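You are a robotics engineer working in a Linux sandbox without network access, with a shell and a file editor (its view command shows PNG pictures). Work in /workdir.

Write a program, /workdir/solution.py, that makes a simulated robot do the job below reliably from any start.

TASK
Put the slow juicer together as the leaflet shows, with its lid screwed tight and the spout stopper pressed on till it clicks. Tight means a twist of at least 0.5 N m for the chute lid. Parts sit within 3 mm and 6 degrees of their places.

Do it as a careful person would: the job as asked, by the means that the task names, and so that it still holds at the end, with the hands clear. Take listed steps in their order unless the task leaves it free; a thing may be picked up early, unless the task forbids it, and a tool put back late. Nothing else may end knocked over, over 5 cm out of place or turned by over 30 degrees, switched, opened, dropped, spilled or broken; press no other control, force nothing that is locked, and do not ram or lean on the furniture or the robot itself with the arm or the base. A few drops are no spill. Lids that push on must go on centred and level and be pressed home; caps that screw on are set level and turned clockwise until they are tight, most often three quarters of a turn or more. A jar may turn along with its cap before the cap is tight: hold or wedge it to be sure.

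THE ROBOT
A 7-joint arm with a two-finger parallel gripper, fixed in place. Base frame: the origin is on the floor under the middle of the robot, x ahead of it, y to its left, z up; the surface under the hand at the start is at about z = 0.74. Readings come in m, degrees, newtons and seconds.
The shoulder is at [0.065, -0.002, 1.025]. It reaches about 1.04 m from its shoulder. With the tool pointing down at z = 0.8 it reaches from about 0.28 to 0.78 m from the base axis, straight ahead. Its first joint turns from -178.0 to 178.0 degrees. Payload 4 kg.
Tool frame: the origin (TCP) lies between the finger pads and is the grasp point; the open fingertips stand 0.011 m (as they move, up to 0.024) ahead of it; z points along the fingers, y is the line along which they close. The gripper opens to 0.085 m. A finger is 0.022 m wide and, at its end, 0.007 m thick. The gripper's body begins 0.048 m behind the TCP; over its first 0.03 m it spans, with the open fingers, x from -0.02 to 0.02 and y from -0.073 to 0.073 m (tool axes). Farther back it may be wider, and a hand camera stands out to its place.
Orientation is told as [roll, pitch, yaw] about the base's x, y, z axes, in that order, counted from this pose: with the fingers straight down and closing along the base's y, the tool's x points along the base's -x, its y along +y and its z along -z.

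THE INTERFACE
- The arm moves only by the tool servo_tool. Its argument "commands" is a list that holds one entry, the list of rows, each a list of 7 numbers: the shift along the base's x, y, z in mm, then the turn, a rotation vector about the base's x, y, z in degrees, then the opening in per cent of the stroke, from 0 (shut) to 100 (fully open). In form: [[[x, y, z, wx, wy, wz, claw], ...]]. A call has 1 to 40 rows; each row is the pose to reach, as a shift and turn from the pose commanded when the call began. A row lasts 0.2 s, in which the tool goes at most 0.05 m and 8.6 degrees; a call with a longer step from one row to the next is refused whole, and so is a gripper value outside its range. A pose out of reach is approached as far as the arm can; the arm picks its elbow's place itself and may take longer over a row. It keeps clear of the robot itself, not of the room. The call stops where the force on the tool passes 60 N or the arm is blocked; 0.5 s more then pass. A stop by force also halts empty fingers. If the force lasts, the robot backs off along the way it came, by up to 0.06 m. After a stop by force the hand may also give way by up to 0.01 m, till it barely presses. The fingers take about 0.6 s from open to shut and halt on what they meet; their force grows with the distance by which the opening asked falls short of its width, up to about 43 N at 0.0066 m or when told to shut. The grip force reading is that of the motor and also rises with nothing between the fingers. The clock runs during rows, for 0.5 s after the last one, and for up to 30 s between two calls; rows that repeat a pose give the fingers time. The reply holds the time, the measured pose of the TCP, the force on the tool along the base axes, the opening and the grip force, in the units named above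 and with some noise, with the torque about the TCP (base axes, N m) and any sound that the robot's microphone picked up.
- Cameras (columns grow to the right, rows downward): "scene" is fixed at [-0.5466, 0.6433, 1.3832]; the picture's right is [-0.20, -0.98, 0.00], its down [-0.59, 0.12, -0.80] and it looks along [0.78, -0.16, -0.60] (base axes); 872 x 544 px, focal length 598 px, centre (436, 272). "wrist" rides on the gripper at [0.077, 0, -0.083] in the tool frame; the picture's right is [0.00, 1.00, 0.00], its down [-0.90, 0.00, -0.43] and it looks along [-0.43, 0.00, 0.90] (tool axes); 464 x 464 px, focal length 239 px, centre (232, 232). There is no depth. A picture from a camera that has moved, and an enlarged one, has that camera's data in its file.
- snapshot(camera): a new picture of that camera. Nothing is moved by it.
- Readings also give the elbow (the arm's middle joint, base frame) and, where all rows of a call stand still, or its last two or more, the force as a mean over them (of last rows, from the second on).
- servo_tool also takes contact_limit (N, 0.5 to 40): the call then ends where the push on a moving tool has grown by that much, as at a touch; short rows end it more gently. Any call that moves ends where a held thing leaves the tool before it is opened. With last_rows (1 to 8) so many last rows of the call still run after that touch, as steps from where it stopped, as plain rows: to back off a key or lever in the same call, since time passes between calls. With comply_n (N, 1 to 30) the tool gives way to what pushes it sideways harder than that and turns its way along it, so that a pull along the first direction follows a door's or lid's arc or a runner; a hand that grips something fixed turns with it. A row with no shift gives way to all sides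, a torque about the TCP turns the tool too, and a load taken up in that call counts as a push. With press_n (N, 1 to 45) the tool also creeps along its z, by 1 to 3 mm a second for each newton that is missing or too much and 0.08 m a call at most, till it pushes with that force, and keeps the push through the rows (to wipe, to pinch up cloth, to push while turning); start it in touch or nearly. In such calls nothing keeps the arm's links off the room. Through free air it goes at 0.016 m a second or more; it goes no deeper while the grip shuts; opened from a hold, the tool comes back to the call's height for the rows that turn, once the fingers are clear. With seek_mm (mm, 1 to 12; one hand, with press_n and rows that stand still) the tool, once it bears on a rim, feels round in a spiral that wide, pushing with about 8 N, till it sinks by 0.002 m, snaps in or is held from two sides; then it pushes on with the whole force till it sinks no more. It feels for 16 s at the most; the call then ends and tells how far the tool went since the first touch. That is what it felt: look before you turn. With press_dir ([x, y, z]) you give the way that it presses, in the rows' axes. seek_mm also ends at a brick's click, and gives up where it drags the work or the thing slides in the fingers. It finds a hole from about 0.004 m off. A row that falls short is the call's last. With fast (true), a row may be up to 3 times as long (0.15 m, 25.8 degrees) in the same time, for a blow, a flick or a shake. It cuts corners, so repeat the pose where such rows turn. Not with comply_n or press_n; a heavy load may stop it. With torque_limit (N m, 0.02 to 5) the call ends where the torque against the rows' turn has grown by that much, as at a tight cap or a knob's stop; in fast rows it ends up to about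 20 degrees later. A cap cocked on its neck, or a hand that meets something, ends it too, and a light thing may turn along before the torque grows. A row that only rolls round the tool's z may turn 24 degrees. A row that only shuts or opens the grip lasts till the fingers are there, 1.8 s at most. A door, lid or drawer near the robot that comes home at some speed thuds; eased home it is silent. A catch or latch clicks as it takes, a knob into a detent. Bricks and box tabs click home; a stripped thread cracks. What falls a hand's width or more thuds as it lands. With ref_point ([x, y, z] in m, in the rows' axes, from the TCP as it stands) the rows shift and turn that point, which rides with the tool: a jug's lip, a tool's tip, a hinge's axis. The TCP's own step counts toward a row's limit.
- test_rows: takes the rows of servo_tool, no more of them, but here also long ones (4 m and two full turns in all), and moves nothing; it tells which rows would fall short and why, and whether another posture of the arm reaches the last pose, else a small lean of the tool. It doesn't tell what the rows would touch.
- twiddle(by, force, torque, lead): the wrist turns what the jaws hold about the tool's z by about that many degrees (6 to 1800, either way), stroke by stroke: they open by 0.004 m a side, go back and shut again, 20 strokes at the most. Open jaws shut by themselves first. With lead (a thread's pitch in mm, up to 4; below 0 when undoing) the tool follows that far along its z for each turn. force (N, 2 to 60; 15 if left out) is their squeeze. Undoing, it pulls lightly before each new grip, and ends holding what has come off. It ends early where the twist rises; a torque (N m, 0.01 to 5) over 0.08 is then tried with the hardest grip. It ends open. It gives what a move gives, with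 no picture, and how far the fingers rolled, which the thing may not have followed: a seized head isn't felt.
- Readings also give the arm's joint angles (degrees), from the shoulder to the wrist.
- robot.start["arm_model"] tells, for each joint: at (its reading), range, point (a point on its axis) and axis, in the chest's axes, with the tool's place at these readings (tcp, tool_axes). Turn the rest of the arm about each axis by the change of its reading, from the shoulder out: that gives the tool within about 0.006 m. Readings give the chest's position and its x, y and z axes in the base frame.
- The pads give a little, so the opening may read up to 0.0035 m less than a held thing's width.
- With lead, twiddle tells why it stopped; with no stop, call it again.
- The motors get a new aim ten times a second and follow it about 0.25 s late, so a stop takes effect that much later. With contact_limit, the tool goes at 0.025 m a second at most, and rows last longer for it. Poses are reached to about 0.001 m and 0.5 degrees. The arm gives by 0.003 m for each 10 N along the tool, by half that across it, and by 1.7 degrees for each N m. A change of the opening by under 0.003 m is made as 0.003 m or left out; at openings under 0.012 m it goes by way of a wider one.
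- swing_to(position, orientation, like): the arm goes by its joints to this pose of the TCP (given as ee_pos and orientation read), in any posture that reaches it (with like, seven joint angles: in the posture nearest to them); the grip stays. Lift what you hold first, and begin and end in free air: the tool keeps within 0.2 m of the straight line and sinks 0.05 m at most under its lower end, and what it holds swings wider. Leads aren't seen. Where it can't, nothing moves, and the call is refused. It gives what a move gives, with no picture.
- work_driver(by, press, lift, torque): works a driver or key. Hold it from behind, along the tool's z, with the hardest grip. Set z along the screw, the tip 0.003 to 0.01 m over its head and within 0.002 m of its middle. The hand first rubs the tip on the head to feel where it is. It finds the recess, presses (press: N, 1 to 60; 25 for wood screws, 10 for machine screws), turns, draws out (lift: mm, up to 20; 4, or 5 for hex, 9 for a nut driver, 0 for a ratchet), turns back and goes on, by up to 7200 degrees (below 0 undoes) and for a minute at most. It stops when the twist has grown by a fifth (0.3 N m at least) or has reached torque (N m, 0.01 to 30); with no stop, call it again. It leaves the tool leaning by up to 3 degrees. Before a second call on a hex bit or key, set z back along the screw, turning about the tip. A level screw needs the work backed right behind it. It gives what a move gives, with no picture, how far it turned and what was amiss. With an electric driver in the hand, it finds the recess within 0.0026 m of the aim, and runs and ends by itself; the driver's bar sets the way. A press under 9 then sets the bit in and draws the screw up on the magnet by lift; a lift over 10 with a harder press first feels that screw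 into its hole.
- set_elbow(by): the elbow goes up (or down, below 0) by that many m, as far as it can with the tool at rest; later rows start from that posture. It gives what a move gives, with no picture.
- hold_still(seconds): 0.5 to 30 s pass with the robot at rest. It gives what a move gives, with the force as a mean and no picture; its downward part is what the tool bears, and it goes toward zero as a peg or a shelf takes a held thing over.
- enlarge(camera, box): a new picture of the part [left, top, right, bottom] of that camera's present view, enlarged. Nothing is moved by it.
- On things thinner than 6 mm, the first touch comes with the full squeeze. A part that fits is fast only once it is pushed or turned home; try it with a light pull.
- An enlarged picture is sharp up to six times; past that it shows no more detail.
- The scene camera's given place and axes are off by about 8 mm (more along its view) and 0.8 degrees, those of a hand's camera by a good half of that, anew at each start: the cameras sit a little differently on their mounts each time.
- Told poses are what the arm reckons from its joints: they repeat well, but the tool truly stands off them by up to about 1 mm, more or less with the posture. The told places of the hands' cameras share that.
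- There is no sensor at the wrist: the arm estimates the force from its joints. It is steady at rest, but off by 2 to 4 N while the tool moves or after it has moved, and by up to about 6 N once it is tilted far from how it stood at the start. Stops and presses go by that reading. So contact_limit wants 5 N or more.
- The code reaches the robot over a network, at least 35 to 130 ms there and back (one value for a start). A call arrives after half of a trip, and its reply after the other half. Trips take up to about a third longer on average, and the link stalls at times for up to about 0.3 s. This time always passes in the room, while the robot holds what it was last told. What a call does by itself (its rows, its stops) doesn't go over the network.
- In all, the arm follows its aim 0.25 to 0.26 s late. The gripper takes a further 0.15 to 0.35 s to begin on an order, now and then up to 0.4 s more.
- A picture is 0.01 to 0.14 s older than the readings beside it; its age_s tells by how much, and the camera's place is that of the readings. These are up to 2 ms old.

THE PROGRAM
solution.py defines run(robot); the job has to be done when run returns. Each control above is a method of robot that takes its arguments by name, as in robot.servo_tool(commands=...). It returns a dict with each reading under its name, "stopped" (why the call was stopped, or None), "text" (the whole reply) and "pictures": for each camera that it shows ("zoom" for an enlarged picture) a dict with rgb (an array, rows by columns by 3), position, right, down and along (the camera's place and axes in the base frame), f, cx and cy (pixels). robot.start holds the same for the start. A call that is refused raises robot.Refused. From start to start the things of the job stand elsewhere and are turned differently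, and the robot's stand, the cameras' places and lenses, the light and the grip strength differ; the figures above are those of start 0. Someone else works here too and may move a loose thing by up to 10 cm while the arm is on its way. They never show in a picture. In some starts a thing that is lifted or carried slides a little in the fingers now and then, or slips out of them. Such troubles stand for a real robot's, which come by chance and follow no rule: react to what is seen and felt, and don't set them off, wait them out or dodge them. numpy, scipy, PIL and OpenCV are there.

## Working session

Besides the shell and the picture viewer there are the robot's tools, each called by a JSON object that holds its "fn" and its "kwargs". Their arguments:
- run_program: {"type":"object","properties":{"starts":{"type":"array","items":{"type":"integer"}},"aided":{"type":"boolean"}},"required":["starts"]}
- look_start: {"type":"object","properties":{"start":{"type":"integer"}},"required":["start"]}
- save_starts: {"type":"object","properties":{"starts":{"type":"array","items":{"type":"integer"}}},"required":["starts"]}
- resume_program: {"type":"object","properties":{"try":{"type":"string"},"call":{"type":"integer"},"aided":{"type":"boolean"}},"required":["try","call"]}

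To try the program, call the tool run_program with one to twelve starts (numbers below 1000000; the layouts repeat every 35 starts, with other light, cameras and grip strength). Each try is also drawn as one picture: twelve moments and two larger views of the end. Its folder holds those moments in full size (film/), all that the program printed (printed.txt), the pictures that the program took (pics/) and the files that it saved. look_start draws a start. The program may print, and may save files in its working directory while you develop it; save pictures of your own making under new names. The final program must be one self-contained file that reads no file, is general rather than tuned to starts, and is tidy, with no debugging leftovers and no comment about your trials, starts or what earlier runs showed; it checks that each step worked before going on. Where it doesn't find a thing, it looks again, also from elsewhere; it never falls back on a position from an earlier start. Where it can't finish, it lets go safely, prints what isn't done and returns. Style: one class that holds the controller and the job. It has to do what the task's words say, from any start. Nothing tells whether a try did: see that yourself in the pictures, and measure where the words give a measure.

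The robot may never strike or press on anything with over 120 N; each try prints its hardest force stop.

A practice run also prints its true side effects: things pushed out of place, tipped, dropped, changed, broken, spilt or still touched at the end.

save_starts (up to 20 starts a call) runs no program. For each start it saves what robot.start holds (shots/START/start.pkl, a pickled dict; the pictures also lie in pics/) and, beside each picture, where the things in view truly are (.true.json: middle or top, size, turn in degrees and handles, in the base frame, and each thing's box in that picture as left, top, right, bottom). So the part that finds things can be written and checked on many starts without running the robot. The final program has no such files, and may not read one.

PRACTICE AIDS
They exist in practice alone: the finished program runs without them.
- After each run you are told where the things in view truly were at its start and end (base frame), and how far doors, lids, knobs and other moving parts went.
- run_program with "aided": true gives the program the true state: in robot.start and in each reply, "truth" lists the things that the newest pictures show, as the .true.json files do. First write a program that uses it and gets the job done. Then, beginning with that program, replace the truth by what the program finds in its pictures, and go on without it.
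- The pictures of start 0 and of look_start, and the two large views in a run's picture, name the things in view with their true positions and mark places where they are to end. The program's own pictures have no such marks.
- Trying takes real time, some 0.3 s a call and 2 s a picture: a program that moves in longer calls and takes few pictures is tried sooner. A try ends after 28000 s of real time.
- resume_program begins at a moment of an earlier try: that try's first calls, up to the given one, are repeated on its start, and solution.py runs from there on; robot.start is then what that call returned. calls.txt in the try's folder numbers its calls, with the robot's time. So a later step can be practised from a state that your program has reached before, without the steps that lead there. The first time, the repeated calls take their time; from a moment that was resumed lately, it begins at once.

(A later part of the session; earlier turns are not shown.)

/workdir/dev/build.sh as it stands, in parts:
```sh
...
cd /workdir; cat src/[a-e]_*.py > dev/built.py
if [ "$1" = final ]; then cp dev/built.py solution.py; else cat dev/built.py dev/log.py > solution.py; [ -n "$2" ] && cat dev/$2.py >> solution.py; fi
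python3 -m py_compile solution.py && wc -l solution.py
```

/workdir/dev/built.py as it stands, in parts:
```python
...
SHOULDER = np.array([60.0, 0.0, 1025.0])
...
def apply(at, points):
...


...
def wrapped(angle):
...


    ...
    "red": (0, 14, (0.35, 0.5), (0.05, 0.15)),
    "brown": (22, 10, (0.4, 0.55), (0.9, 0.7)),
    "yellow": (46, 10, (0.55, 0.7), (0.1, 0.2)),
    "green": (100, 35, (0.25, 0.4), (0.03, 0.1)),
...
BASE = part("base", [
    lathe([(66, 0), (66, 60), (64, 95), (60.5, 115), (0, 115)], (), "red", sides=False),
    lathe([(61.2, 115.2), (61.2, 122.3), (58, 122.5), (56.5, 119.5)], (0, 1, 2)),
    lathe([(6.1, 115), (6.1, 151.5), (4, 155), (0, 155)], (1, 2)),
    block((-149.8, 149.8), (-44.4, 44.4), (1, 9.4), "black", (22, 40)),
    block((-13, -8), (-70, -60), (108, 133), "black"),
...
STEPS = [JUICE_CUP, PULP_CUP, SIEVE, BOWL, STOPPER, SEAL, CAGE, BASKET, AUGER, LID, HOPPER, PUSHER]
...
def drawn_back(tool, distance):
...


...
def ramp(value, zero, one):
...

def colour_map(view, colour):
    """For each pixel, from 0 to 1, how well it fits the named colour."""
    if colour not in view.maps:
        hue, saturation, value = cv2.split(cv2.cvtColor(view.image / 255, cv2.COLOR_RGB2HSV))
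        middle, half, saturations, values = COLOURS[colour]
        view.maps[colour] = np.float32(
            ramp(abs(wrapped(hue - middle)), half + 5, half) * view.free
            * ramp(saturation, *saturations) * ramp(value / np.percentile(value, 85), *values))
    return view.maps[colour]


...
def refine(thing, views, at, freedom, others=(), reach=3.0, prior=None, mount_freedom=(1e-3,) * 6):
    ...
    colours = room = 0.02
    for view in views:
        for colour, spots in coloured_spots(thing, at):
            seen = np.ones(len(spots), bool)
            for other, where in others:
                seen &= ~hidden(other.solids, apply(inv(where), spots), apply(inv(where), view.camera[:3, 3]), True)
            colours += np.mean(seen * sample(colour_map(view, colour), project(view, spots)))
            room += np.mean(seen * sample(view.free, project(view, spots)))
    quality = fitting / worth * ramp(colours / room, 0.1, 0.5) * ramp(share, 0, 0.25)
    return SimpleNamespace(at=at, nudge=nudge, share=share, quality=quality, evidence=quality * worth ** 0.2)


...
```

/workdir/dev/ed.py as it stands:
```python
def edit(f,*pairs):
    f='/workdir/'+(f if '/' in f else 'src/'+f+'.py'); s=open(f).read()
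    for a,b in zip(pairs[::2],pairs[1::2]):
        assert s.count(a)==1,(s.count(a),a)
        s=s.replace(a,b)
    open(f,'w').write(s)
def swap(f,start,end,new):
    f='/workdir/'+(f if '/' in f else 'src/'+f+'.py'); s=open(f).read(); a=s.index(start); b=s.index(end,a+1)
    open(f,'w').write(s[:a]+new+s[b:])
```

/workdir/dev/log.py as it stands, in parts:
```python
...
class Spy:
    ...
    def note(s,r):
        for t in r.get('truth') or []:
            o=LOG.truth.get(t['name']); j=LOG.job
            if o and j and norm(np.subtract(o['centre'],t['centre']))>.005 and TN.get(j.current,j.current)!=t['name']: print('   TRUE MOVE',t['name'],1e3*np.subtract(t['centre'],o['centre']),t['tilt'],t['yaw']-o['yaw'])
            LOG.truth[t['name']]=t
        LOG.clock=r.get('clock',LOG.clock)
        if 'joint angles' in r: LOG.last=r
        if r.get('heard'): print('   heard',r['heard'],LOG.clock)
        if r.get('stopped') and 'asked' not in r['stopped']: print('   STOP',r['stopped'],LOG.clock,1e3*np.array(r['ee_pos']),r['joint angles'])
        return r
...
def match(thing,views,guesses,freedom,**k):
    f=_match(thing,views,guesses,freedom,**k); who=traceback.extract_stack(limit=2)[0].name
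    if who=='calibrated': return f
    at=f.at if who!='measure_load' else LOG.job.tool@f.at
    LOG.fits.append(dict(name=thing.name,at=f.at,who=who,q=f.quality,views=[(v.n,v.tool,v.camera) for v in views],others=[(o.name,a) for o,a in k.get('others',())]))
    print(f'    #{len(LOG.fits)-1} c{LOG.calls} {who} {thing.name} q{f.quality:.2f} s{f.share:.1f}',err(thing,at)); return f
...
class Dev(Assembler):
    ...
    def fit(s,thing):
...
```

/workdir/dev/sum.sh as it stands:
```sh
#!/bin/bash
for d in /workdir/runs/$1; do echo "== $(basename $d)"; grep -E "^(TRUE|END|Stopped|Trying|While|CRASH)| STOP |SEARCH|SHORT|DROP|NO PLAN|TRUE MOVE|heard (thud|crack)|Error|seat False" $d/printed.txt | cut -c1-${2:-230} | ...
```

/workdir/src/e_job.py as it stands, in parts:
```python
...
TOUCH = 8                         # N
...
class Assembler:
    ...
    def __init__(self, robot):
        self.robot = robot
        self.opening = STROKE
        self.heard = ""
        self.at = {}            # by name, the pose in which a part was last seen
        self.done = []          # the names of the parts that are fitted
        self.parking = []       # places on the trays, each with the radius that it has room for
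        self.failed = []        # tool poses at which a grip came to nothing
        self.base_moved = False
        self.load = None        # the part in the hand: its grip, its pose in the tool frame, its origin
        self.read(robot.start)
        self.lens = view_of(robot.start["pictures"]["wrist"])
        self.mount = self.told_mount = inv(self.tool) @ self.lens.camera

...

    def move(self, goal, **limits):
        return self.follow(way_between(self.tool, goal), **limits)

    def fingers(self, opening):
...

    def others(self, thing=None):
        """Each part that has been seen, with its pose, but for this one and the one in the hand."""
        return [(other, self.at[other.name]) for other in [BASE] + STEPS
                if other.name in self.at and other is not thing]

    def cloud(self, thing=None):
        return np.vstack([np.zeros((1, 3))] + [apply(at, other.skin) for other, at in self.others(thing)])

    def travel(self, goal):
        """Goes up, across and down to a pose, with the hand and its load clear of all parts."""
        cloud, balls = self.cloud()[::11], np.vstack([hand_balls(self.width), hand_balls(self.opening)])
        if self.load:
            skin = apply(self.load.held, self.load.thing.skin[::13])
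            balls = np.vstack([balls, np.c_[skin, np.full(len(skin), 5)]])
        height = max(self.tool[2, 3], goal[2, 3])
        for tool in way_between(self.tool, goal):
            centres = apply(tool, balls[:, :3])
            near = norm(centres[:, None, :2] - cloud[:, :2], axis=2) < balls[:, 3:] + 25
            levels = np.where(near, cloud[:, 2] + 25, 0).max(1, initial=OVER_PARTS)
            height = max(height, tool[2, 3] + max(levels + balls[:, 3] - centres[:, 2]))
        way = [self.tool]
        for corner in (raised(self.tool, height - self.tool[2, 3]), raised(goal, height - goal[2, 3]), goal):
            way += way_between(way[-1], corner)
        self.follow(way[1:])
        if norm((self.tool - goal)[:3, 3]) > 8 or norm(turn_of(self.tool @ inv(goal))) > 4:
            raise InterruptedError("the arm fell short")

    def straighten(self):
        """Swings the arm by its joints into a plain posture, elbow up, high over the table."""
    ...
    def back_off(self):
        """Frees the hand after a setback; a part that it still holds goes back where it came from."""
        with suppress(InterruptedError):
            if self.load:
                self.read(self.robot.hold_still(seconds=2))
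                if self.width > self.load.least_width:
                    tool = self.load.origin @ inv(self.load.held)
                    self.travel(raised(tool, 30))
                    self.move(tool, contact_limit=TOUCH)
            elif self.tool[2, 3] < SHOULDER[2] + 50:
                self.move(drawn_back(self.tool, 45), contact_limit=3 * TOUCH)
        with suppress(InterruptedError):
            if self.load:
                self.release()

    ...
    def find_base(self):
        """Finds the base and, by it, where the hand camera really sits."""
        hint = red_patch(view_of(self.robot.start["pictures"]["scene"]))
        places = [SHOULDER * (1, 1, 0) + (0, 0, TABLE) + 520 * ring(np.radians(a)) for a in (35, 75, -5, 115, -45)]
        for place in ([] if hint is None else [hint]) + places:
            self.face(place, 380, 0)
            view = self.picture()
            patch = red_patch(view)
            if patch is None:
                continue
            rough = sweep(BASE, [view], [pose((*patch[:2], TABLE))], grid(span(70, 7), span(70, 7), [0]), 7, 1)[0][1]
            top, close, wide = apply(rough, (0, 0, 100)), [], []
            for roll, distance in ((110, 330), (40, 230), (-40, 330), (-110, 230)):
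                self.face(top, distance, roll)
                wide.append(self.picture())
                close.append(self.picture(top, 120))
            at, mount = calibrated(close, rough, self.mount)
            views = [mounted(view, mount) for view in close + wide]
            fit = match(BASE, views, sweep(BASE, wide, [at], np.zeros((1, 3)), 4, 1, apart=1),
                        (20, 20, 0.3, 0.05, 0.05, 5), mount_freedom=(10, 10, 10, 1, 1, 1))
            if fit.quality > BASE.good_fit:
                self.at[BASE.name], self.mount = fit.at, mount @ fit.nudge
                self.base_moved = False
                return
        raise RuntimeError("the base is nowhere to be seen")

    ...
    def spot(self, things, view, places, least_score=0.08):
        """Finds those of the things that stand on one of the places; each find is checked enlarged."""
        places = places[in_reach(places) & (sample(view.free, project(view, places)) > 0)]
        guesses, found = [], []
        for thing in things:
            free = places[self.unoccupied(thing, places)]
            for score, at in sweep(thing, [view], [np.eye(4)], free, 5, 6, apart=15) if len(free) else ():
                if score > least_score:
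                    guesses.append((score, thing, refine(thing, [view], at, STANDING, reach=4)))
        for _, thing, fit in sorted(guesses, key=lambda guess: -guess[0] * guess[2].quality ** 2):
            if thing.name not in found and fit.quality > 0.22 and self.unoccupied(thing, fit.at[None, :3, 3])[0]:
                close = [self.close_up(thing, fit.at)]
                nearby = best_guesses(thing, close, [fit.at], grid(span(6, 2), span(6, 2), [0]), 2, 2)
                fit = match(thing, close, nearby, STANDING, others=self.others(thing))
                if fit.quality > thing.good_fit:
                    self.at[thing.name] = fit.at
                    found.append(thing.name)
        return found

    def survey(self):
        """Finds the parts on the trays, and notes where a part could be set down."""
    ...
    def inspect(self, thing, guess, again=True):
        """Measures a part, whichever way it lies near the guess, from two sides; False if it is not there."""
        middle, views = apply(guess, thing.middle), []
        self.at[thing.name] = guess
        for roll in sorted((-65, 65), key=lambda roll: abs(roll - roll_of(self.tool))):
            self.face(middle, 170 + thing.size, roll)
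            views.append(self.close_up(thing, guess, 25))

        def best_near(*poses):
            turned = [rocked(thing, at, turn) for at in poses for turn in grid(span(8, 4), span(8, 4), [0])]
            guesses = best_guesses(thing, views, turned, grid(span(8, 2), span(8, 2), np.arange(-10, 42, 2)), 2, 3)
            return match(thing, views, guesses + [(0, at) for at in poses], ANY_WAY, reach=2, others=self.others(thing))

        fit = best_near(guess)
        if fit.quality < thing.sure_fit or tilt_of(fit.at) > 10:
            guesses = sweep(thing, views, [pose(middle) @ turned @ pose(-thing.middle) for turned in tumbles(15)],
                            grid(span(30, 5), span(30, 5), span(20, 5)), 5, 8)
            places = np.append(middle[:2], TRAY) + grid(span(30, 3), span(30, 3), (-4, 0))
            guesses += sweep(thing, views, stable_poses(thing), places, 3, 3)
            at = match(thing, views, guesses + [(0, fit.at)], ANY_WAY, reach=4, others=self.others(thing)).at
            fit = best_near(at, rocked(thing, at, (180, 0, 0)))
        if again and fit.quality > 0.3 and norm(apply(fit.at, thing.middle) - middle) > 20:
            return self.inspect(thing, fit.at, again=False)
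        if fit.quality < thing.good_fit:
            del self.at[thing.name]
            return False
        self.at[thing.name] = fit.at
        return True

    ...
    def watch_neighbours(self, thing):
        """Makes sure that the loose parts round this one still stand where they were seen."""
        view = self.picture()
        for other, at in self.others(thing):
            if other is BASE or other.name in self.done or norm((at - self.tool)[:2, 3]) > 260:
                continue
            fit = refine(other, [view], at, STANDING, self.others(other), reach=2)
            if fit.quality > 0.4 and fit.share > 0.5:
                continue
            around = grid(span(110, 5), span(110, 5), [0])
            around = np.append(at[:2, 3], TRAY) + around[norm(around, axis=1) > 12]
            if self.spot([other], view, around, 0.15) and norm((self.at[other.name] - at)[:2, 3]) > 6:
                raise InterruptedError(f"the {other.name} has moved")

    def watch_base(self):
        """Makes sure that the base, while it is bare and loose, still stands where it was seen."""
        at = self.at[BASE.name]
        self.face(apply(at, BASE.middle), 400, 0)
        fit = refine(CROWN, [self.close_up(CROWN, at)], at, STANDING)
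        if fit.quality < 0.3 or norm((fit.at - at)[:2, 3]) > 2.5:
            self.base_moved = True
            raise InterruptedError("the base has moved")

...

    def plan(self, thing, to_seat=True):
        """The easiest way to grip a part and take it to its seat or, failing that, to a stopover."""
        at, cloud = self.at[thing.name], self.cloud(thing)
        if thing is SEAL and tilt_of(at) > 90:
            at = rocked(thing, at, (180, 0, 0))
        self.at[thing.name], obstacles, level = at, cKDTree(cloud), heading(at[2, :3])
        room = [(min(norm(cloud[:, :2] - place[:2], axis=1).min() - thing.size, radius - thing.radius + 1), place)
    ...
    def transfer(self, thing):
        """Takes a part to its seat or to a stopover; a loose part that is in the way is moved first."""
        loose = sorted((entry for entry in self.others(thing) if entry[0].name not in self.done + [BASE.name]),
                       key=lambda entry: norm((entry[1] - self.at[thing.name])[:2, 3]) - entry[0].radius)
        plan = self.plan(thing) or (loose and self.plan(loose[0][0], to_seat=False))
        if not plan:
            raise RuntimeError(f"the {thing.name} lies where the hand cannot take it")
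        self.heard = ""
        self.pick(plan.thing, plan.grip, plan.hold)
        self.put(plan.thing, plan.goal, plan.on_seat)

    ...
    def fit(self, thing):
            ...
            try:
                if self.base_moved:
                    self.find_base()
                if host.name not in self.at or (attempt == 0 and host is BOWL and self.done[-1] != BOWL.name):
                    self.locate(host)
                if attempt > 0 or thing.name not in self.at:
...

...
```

```bash
cd /workdir && dev/py - <<'E'
from ed import *
edit('b_parts','"brown": (22, 10, (0.4, 0.55), (0.9, 0.7)),','"brown": (22, 8, (0.33, 0.48), (1.05, 0.8)),','"yellow": (46, 10, (0.55, 0.7), (0.1, 0.2)),','"yellow": (48, 14, (0.5, 0.65), (0.1, 0.2)),')
edit('d_sight','''        view.maps[colour] = np.float32(
            ramp(abs(wrapped(hue - middle)), half + 5, half) * view.free
            * ramp(saturation, *saturations) * ramp(value / np.percentile(value, 85), *values))
''','''        without_glare = saturation * (1 + ramp(value, 0.9, 1))
        view.maps[colour] = np.float32(
            view.free * ramp(abs(wrapped(hue - middle)), half + 5, half)
            * np.maximum(ramp(saturation, *saturations), ramp(without_glare, *saturations))
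            * ramp(value / np.percentile(value, 85), *values))
''','ramp(colours / room, 0.1, 0.5)','ramp(colours / room, 0.1, 0.42)')
edit('e_job','''        self.base_moved = False
        self.load = None ''','''        self.retreat = None     # the pose from which the hand last felt its way toward a part
        self.base_found = False
        self.load = None ''','''    def move(self, goal, **limits):
''','''    def move(self, goal, **limits):
        self.retreat = self.tool if limits else None
''','''        way = [self.tool]
        for corner''','''        way, self.retreat = [self.tool], None
        for corner''','''            elif self.tool[2, 3] < SHOULDER[2] + 50:
                self.move(drawn_back(self.tool, 45), contact_limit=3 * TOUCH)
''','''            elif self.retreat is not None:
                self.fingers(self.opening or self.width + 10)
                self.move(self.retreat)
''','                self.base_moved = False\n','                self.base_found = True\n','            self.base_moved = True\n','            self.base_found = False\n',
'''                if self.base_moved:
                    self.find_base()
''','''                if not self.base_found:
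                    self.find_base()
                if not self.parking:
                    self.survey()
''','''            self.find_base()
            self.survey()
            for thing''','''            for thing''','''        for place in ([] if hint is None''','''        self.straighten()
        for place in ([] if hint is None''','        if fit.quality < thing.good_fit:\n            del','        if fit.quality < thing.good_fit + (0 if again else 0.05):\n            del',
'''    def others(self, thing=None):
        """Each part that has been seen, with its pose, but for this one and the one in the hand."""
        return [(other, self.at[other.name]) for other in [BASE] + STEPS
                if other.name in self.at and other is not thing]

    def cloud(self, thing=None):
        return np.vstack([np.zeros((1, 3))] + [apply(at, other.skin) for other, at in self.others(thing)])
''','''    def others(self, *things):
        """Each part that has been seen, with its pose, but for these and the one in the hand."""
        return [(other, self.at[other.name]) for other in [BASE] + STEPS
                if other.name in self.at and all(other is not thing for thing in things)]

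    def cloud(self, *things):
        return np.vstack([np.zeros((1, 3))] + [apply(at, other.skin) for other, at in self.others(*things)])

    def neighbours(self, thing):
        """The loose parts near this one, each with its pose, the nearest first."""
        gaps = [(norm((at - self.at[thing.name])[:2, 3]) - other.radius, other, at)
                for other, at in self.others(thing, BASE) if other.name not in self.done]
        return [(other, at) for gap, other, at in sorted(gaps, key=lambda entry: entry[0]) if gap < 210]
''','''        for other, at in self.others(thing):
            if other is BASE or other.name in self.done or norm((at - self.tool)[:2, 3]) > 260:
                continue
''','''        for other, at in self.neighbours(thing):
''','def plan(self, thing, to_seat=True):','def plan(self, thing, to_seat=True, without=None):','at, cloud = self.at[thing.name], self.cloud(thing)','at, cloud = self.at[thing.name], self.cloud(thing, without)',
'''        loose = sorted((entry for entry in self.others(thing) if entry[0].name not in self.done + [BASE.name]),
                       key=lambda entry: norm((entry[1] - self.at[thing.name])[:2, 3]) - entry[0].radius)
        plan = self.plan(thing) or (loose and self.plan(loose[0][0], to_seat=False))
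''','''        plan = self.plan(thing)
        for other, _ in self.neighbours(thing):
            if not plan and self.plan(thing, without=other):
                plan = self.plan(other, to_seat=False)
''')
edit('dev/log.py',"    if who=='calibrated': return f","    if who in('calibrated','inspect'): return f\n    if who=='best_near': who='inspect'",
"        if r.get('stopped') and 'asked' not in r['stopped']:","        if r.get('stopped') and ('asked' not in r['stopped'] or 'pick' in [f.name for f in traceback.extract_stack()]):")
E
dev/sum.sh '033_start*' 150 40 | awk '/^==/{p=($2!~/35|38|41|43|47/)} p' | grep -v -E "thud|SEARCH|slipped|DROPS" | cut -c1-150
```

```text
== 033_start37
  DROP juice cup from [329.  574.4 857.7] w 0.0 ([0.332, 0.576, 0.792], 0, array([-106.7,    2.2,   52. ]))
Trying again: the foam sieve has moved.
  DROP spout stopper from [279.1 591.8 989. ] w 0.0 ([0.172, 0.621, 0.753], 0, array([-247.3,  -86.4,   12.9]))
  NO PLAN spout stopper
  plan hopper cost 25.0 z32.5 lean 44 tool 44/44 roll 4/3 seat False tilt 0 0.4s
   TRUE MOVE feed hopper [ 1.  0. 15.] 3 0.0
   TRUE MOVE feed hopper [-37.  81.  20.] 3 0.0
   TRUE MOVE feed hopper [  2.  -1. -19.] 0 0.0
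   TRUE MOVE feed hopper [  0.  -1. -16.] 1 -1.0
  DROP wiper cage from [439.7 465.  954.7] w 0.0 ([0.404, 0.496, 0.889], 0, array([  0.9,   1.9, 149. ]))
TRUE cup 1.3/0/0 cup 2.0/0/0 siev 1.4/0/0 bowl 0.2/0/0 stop 1.5/0/0 seal 0.8/0/0 cage 1.7/0/0 bask 2.2/0/0 auge 0.8/0/0 lid 0.8/0/0 hopp 1.0/0/0 push 
END 748.7 200 151
== 033_start39
  DROP juice cup from [280.  415.1 837.6] w 61.6 ([0.282, 0.418, 0.793], 0, array([-105.7,    0.6,   52.9]))
  DROP foam sieve from [279.2 416.5 888.4] w 0.0 ([0.279, 0.42, 0.832], 6, array([-107.8,    3.5,   91.9]))
   TRUE MOVE spout stopper [0. 5. 0.] 0 -3.0
  DROP hopper from [ 333.6  462.1 1049.5] w 4.3 ([0.386, 0.455, 1.01], 10, array([  4.5,  -3. , 270. ]))
TRUE cup 1.2/0/0 cup 1.2/0/0 siev 4.1/-3/6 bowl 0.4/0/0 stop 1.2/0/0 seal 1.2/0/0 cage 1.5/0/0 bask 2.3/0/0 auge 1.3/0/0 lid 1.5/0/0 hopp 1.0/0/0 push
END 658.8 182 111
== 033_start46
  DROP foam sieve from [384.8 539.4 937.8] w 0.0 ([0.184, 0.636, 0.752], 180, array([  86.1, -108.8,   12. ]))
Trying again: the way to the foam sieve is blocked.
   STOP stopped in row 1: the held thing left the tool; the commanded pose is now the measured one 174.8 [381.5 540.  803.2] [70.0, 56.1, 18.4, 63.9, 
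      3 Trying again: the way to the foam sieve is blocked.
  plan foam sieve cost 67.8 z17 lean 145 tool 35/60 roll 81/15 seat False tilt 85 0.7s
Trying again: the way to the foam sieve is blocked.
  plan foam sieve cost 69.1 z17 lean 155 tool 25/60 roll 67/13 seat False tilt 95 0.8s
   TRUE MOVE spout stopper [ 0. -7.  0.] 0 -4.0
  DROP strainer basket from [ 307.4  470.1 1039. ] w 0.0 ([0.444, 0.332, 0.784], 70, array([-154.9,  210.4,   44. ]))
  DROP hopper from [ 227.7  523.5 1028.5] w 5.3 ([0.275, 0.533, 1.007], 3, array([  1.7,  -0.4, 267. ]))
TRUE cup 0.7/0/0 cup 1.4/0/0 siev 1.0/0/0 bowl 1.0/0/0 stop 1.2/0/0 seal 1.0/0/0 cage 0.1/0/0 bask 1.0/0/0 auge 1.0/0/0 lid 1.5/0/0 hopp 1.4/0/0 push 
END 984.6 244 236
== 033_start48
  DROP pulp cup from [449.  505.6 859.5] w 0.0 ([0.563, 0.517, 0.77], 89, array([217.9,  32. ,  30.1]))
  plan pulp cup cost 40.2 z20 lean 75 tool 24/60 roll -32/13 seat False tilt 15 0.5s
  DROP strainer basket from [ 502.3  301.3 1039.8] w 0.0 ([0.495, 0.287, 0.777], 0, array([ 192.2, -206.5,   37. ]))
  DROP pusher from [ 342.1  521.6 1044.3] w 31.7 ([0.346, 0.525, 0.994], 1, array([  2.9,   0.9, 254. ]))
TRUE cup 2.1/0/0 cup 2.2/0/0 siev 1.0/0/0 bowl 0.9/0/0 stop 1.3/0/0 seal 1.1/0/0 cage 0.5/0/0 bask 2.1/0/0 auge 1.4/0/0 lid 0.9/0/0 hopp 0.0/0/0 push 
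END 763.4 202 155
== 033_start50
  DROP juice cup from [ 483.9   36.4 1112.4] w 0.0 ([0.488, 0.029, 0.905], 23, array([-42.4,  -6.6, 165. ]))
   STOP stopped in row 3: the held thing left the tool; the commanded pose is now the measured one 366.3 [445.   31.8 949.1] [12.7, 16.6, 10.4, 106.2,
Trying again: stopped in row 3: the held thing left the tool; the commanded pose is now the measured one.
TRUE cup 1.1/0/0 cup 0.7/0/0 siev 0.0/0/0 bowl 0.4/0/0 stop 1.3/0/0 seal 0.5/0/0 cage 0.3/0/0 bask 1.1/0/0 auge 0.6/0/0 lid 1.2/0/0 hopp 1.0/0/0 push 
END 685.6 173 128
== 033_start52
   TRUE MOVE shaft seal [  1. -27.   0.] 0 10.0
  DROP juice cup from [ 178.2  677.9 1132.1] w 0.0 ([-0.01, 0.682, 0.782], 77, array([-288.3,  194.7,   41.9]))
Trying again: the shaft seal has moved.
Trying again: the way to the shaft seal is blocked.
  DROP pusher from [ 319.8  567.8 1153. ] w 0.0 ([0.302, 0.585, 1.035], 47, array([-13.5,  18.2, 295. ]))
TRUE cup 1.2/0/0 cup 1.4/0/0 siev 1.0/0/0 bowl 0.1/0/0 stop 1.3/0/0 seal 1.2/0/0 cage 1.3/0/0 bask 1.9/0/0 auge 0.5/0/0 lid 0.6/0/0 hopp 0.0/0/0 push 
END 788.4 201 175
== 033_start54
  DROP bowl from [491.8 177.9 997.6] w 0.0 ([0.508, 0.258, 0.778], 0, array([  -9.7, -176. ,   37.8]))
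  DROP spout stopper from [543.8  69.5 948.3] w 0.0 ([0.543, 0.07, 0.899], 0, array([-86.9,  -1.2, 158.9]))
   TRUE MOVE spout stopper [-2. -5.  0.] 0 -3.0
  DROP pusher from [ 465.8  -66.4 1158.2] w 0.0 ([0.669, -0.237, 0.764], 84, array([-279.7,  269. ,   24. ]))
TRUE cup 0.8/0/0 cup 0.8/0/0 siev 1.0/0/0 bowl 0.7/0/0 stop 1.3/0/0 seal 1.5/0/0 cage 1.3/0/0 bask 1.8/0/0 auge 1.1/0/0 lid 1.2/0/0 hopp 0.0/0/0 push 
END 735.8 181 173
```

```bash
cd /workdir; ls; wc -l src/*.py; cat dev/build.sh
```

```text
__pycache__
dev
pics
runs
shots
solution.py
src
start0
tmp
   98 src/a_geom.py
  152 src/b_parts.py
  112 src/c_arm.py
  338 src/d_sight.py
  582 src/e_job.py
 1282 total
#!/bin/bash
# build.sh final|log
cd /workdir; cat src/[a-e]_*.py > dev/built.py
if [ "$1" = final ]; then cp dev/built.py solution.py; else cat dev/built.py dev/log.py > solution.py; [ -n "$2" ] && cat dev/$2.py >> solution.py; fi
python3 -m py_compile solution.py && wc -l solution.py
```

```bash
cd /workdir; cat src/a_geom.py src/b_parts.py
```

```text
"""Puts the slow juicer together, part by part in the order of its leaflet.

Lengths are in mm and angles in degrees. A pose is a 4 x 4 matrix; a part's own frame has its
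origin in the middle of its foot and z up its axis. Parts are found by matching the edges and
colours of simple solid models to the pictures of the hand camera.
"""
from contextlib import suppress
from types import SimpleNamespace

import cv2
import numpy as np
from numpy.linalg import inv, norm
from scipy.spatial import ConvexHull, cKDTree
from scipy.spatial.transform import Rotation

TABLE, TRAY, TRAY_RIM, OVER_PARTS = 740.0, 744.0, 756.0, 850.0
SHOULDER = np.array([60.0, 0.0, 1025.0])
UPPER_ARM, FOREARM, WRIST_TO_TCP = 421.0, 314.0, 310.0
STROKE = 85.3
STEEPEST_LEAN = 63.0
DOWN = np.diag([-1.0, 1.0, -1.0, 1.0])


# ---------------------------------------------------------------- geometry

def pose(shift=(0, 0, 0), turn=(0, 0, 0)):
    """The pose, or stack of poses, with this translation and rotation vector."""
    shift, turn = np.broadcast_arrays(np.asarray(shift, float), np.asarray(turn, float))
    result = np.zeros(shift.shape[:-1] + (4, 4))
    result[..., :3, :3] = Rotation.from_rotvec(np.radians(turn)).as_matrix()
    result[..., :3, 3] = shift
    result[..., 3, 3] = 1
    return result


def spin(angle):
    return pose(turn=(0, 0, angle))


def raised(at, height):
    return pose((0, 0, height)) @ at


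def swung(at, pivot, turn):
    return pose(pivot, turn) @ pose(np.negative(pivot)) @ at


def apply(at, points):
    return np.asarray(points) @ at[:3, :3].T + at[:3, 3]


def unit(vectors):
    return vectors / (norm(vectors, axis=-1, keepdims=True) + 1e-9)


def ring(angles):
    return np.stack([np.cos(angles), np.sin(angles), np.zeros_like(angles)], -1)


def heading(vector):
    return np.degrees(np.arctan2(vector[1], vector[0]))


def wrapped(angle):
    return (angle + 180) % 360 - 180


def turn_of(at):
    return Rotation.from_matrix(at[:3, :3]).as_rotvec(degrees=True)


def angle_between(a, b):
    return np.degrees(np.arccos(np.clip(unit(a) @ unit(b), -1, 1)))


def tilt_of(at):
    return np.degrees(np.arccos(np.clip(at[2, 2], -1, 1)))


def yaw_of(at):
    """The turn about the vertical that is left when the tilt is taken out."""
    return np.degrees(np.arctan2(at[1, 0] - at[0, 1], at[0, 0] + at[1, 1]))


def grid(*axes):
    return np.stack(np.meshgrid(*axes, indexing="ij"), -1).reshape(-1, len(axes)).astype(float)


def span(reach, step):
    return np.arange(-round(reach / step), round(reach / step) + 1) * step


def tumbles(step):
    """Turns that point a part's axis every way, about step apart."""
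    return [spin(yaw) @ pose(turn=(0, tilt, 0)) for tilt in range(0, 181, step)
            for yaw in np.linspace(0, 360, int(360 / step * np.sin(np.radians(tilt))) + 1, endpoint=False)]


# ---------------------------------------------------------------- the parts

# A colour: its hue, how far the hue may differ, and the saturations and relative brightnesses
# at which it does not fit and at which it fits fully.
COLOURS = {
    "black": (0, 180, (-1, 0), (0.65, 0.45)),
    "pale": (0, 180, (0.6, 0.45), (0.3, 0.5)),
    "red": (0, 14, (0.35, 0.5), (0.05, 0.15)),
    "brown": (22, 8, (0.33, 0.48), (1.05, 0.8)),
    "yellow": (48, 14, (0.5, 0.65), (0.1, 0.2)),
    "green": (100, 35, (0.25, 0.4), (0.03, 0.1)),
}


def lathe(profile, edges, colour=None, x=0, clear=False, sides=True):
    """A solid of revolution about the vertical through (x, 0).

    profile lists its (radius, height) corners, edges those of them that show as a circle.
    """
    profile, centre = np.array(profile, float), np.array([x, 0.0, 0.0])
    skin = []
    for a, b in zip(profile, profile[1:]):
        count = int(norm(b - a) / 4) + 1
        for r, z in a + np.outer(np.arange(count) + 0.5, b - a) / count:
            skin.append(r * ring(np.linspace(0, 2 * np.pi, int(1.4 * r) + 4, endpoint=False)) + (x, 0, z))
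    return SimpleNamespace(profile=profile, circles=profile[list(edges)], centre=centre, faces=None,
                           colour=colour, clear=clear, sides=sides, skin=np.vstack(skin))


def block(xs, ys, zs, colour=None, rounding=(0, 0)):
    """A box; its upright edges at the low and the high end of x may be rounded."""
    corners = []
    for sx, sy, z in grid((-1, 1), (-1, 1), zs):
        r = rounding[int(sx > 0)]
        arc = r * (ring(np.linspace(0, np.pi / 2, 7 if r else 1)) - (1, 1, 0)) * (sx, sy, 0)
        corners.append(arc + (xs[int(sx > 0)], ys[int(sy > 0)], z))
    corners = np.vstack(corners)
    faces = ConvexHull(corners).equations
    skin = grid(*[np.linspace(a + 2, b - 2, int((b - a) / 8) + 2) for a, b in (xs, ys, zs)])
    skin = skin[(skin @ faces[:, :3].T + faces[:, 3]).max(1) < 0]
    return SimpleNamespace(corners=corners, faces=faces, colour=colour, clear=False, skin=skin)


def grip(z, bite, width, release=12, leans=(0, 60), radius=0, slope=0, floor=-np.inf):
    """A way to hold a part: the pads meet at (radius, z) and reach bite past that point.

    The fingers may lean off the part's axis by leans, keep above floor and open by release to let go.
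    """
    opening, release = min(STROKE, width + 21), width + release
    return SimpleNamespace(**locals())


def seat(host, x, z, entry, caught, drop=0, play=5.0):
    """Where a part's foot ends: within play of x on its host, and z over the table.

    It may first touch at the height entry, can only go home from under caught, and is let go drop early.
    """
    return SimpleNamespace(**locals())


def part(name, solids, seat=None, grips=(), keyed=False):
    """Only the first grip suits the seat; the others serve to stand a fallen part up."""
    skin = np.vstack([solid.skin for solid in solids])
    radius, height = np.vstack([solid.profile for solid in solids if solid.faces is None]).max(0)
    middle, tree = np.array([0, 0, height / 2]), cKDTree(skin)
    size = norm(skin - middle, axis=1).max()
    good_fit, sure_fit = (0.40, 0.50) if solids[0].clear else (0.48, 0.60)
    return SimpleNamespace(**locals())


def resting(thing, turned, place):
    """The part, turned like that, with its middle over a place and its lowest point level with it."""
    x, y, _ = apply(turned, thing.middle)
    return pose(np.subtract(place, (x, y, apply(turned, thing.skin)[:, 2].min()))) @ turned


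def stable_poses(thing):
    """The poses in which a part lies still on a flat surface through the origin."""
    tilts, skin = np.arange(181), thing.skin - thing.skin.mean(0)
    heights = np.array([-apply(pose(turn=(0, tilt, 0)), skin)[:, 2].min() for tilt in tilts])
    return [resting(thing, spin(yaw) @ pose(turn=(0, tilt, 0)), (0, 0, 0))
            for tilt in tilts if heights[tilt] == heights[abs(tilts - tilt) < 20].min()
            for yaw in range(0, 360 if 0 < tilt < 180 else 1, 10)]


def rocked(thing, at, turn):
    """The part turned about its middle, in its own axes."""
    return at @ swung(np.eye(4), thing.middle, turn)


BASE = part("base", [
    lathe([(66, 0), (66, 60), (64, 95), (60.5, 115), (0, 115)], (), "red", sides=False),
    lathe([(61.2, 115.2), (61.2, 122.3), (58, 122.5), (56.5, 119.5)], (0, 1, 2)),
    lathe([(6.1, 115), (6.1, 151.5), (4, 155), (0, 155)], (1, 2)),
    block((-149.8, 149.8), (-44.4, 44.4), (1, 9.4), "black", (22, 40)),
    block((-13, -8), (-70, -60), (108, 133), "black"),
    block((8, 13), (-70, -60), (108, 133), "black"),
], keyed=True)
CROWN = part("top of the base", BASE.solids[1:3])
CUP = [(0, 0), (30, 0), (31.5, 85), (28.5, 85), (27, 4), (0, 4)]
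CUP_GRIPS = [grip(75, 15, 62.4, 14), grip(20, 15, 60.7, leans=(60, 170))]
JUICE_CUP = part("juice cup", [lathe(CUP, (1, 2, 3, 4), "pale", clear=True)],
                 seat(BASE, -108, 9.7, 14, 12, play=1.8), CUP_GRIPS)
PULP_CUP = part("pulp cup", [lathe(CUP, (1, 2, 3), "black")],
                seat(BASE, 108, 9.7, 14, 12, play=1.8), CUP_GRIPS)
SIEVE = part("foam sieve", [
    lathe([(0, 0), (20, 0), (26.5, 15.5), (31.5, 16), (31.4, 24), (25.6, 24), (24, 16), (18, 2), (0, 2)],
          (1, 3, 4, 5), "pale"),
], seat(JUICE_CUP, 0, 79, 95, 92, drop=8), [grip(20, 11, 62.8), grip(17, 11, 62.8, leans=(60, 170))])
BOWL = part("bowl", [
    lathe([(7, 0), (55.5, 1), (55.6, 74.8), (52.5, 75), (52.5, 4.5), (7.2, 3.6)], (1, 2, 3, 4, 5), clear=True),
    lathe([(7, 28), (7, 39), (0, 39)], (1,), "black", x=-88),
    block((55, 103), (-12, 12), (12, 33), "black"),
    block((-6, 6), (-69, -56), (9.5, 17.7), "red"),
], seat(BASE, 0, 115, 155, 119), [grip(64, 17, 4, 14, (0, 50), radius=54)], keyed=True)
STOPPER = part("spout stopper", [
    lathe([(7.5, 0), (10.5, 0), (10.5, 18), (0, 18)], (0, 1, 2), "green"),
], seat(BOWL, -88, 149, 155, 153.5, drop=4, play=12),
    [grip(13, 8.5, 20.8), grip(8, 8.5, 20.8, leans=(30, 170))])
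SEAL = part("shaft seal", [
    lathe([(6.5, 0), (14, 0), (15, 1), (15, 11), (14, 12), (6.5, 11.2), (6.5, 0)], (0, 2, 3, 5), "yellow"),
], seat(BASE, 0, 120, 155, 152, drop=25), [grip(8.8, 5.8, 30, 8)])
CAGE = part("wiper cage", [
    lathe([(46, 48.3), (50.8, 48.3), (50.8, 58), (48, 58), (46, 55), (46, 48.3)], (0, 1, 2, 3), "pale"),
    lathe([(46, 0), (50.8, 2), (50.8, 8), (46, 8), (46, 0)], (0, 1, 2, 3), "pale"),
], seat(BOWL, 0, 120, 190, 186, drop=23),
    [grip(55.5, 5.5, 6, 8, radius=48.5), grip(3, 5.5, 6, 8, (120, 170), radius=48.5)])
BASKET = part("strainer basket", [
    lathe([(44.5, 52), (44.8, 65.7), (41.8, 66), (41.4, 52.5)], (0, 1, 2, 3), "black"),
    lathe([(41.4, 52.5), (28, 4), (16.4, 3), (16.4, 0), (30, 0), (43.5, 52)], (2, 4)),
], seat(BASE, 0, 120, 190, 170, drop=19),
    [grip(62.5, 7.5, 4.8, 8, radius=43), grip(4, 8, 63, leans=(60, 170))])
AUGER = part("auger", [
    lathe([(0, 0), (22, 0), (27, 38), (12, 48.3)], (2, 3), "brown", sides=False),
    lathe([(12, 48.3), (9, 48.3), (9, 60), (0, 60)], (1, 2), "brown"),
], seat(BASE, 0, 132, 186, 149), [grip(56.5, 6.5, 18, floor=48), grip(34, 10, 54, leans=(0, 170))])
LID = part("chute lid", [
    lathe([(59.5, 0), (59.5, 13), (58.9, 13.6), (23.5, 30), (23.4, 80), (21, 80), (21, 28.2), (56.3, 10)],
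          (0, 2, 4, 5, 6, 7), "pale", clear=True),
], seat(BOWL, 0, 180, 193, 188, drop=5), [grip(69, 19, 47.2, 15, (0, 100), floor=33)])
HOPPER = part("hopper", [
    lathe([(24.7, 0.8), (28, 0), (28.2, 17.5), (46.5, 38.5), (46.5, 40), (43, 40), (21.1, 17), (21.1, 14),
           (24.7, 14), (24.7, 0.8)], (0, 1, 4, 5, 6), "black"),
], seat(LID, 0, 246, 260, 255),
    [grip(32.5, 9, 5.6, 16, (0, 35), radius=38.6, slope=44), grip(5, 8, 56.3, leans=(80, 170))])
PUSHER = part("pusher", [
    lathe([(0, 0), (20, 0), (20, 62), (26, 63), (26, 65.6), (13, 71), (13, 83), (16.1, 90), (15, 96), (0, 96)],
          (1, 4, 7, 8), "red"),
], seat(HOPPER, 0, 206, 286, 250), [grip(90, 11, 31.6, 14, floor=73), grip(20, 10, 40, leans=(60, 170))])
STEPS = [JUICE_CUP, PULP_CUP, SIEVE, BOWL, STOPPER, SEAL, CAGE, BASKET, AUGER, LID, HOPPER, PUSHER]
```

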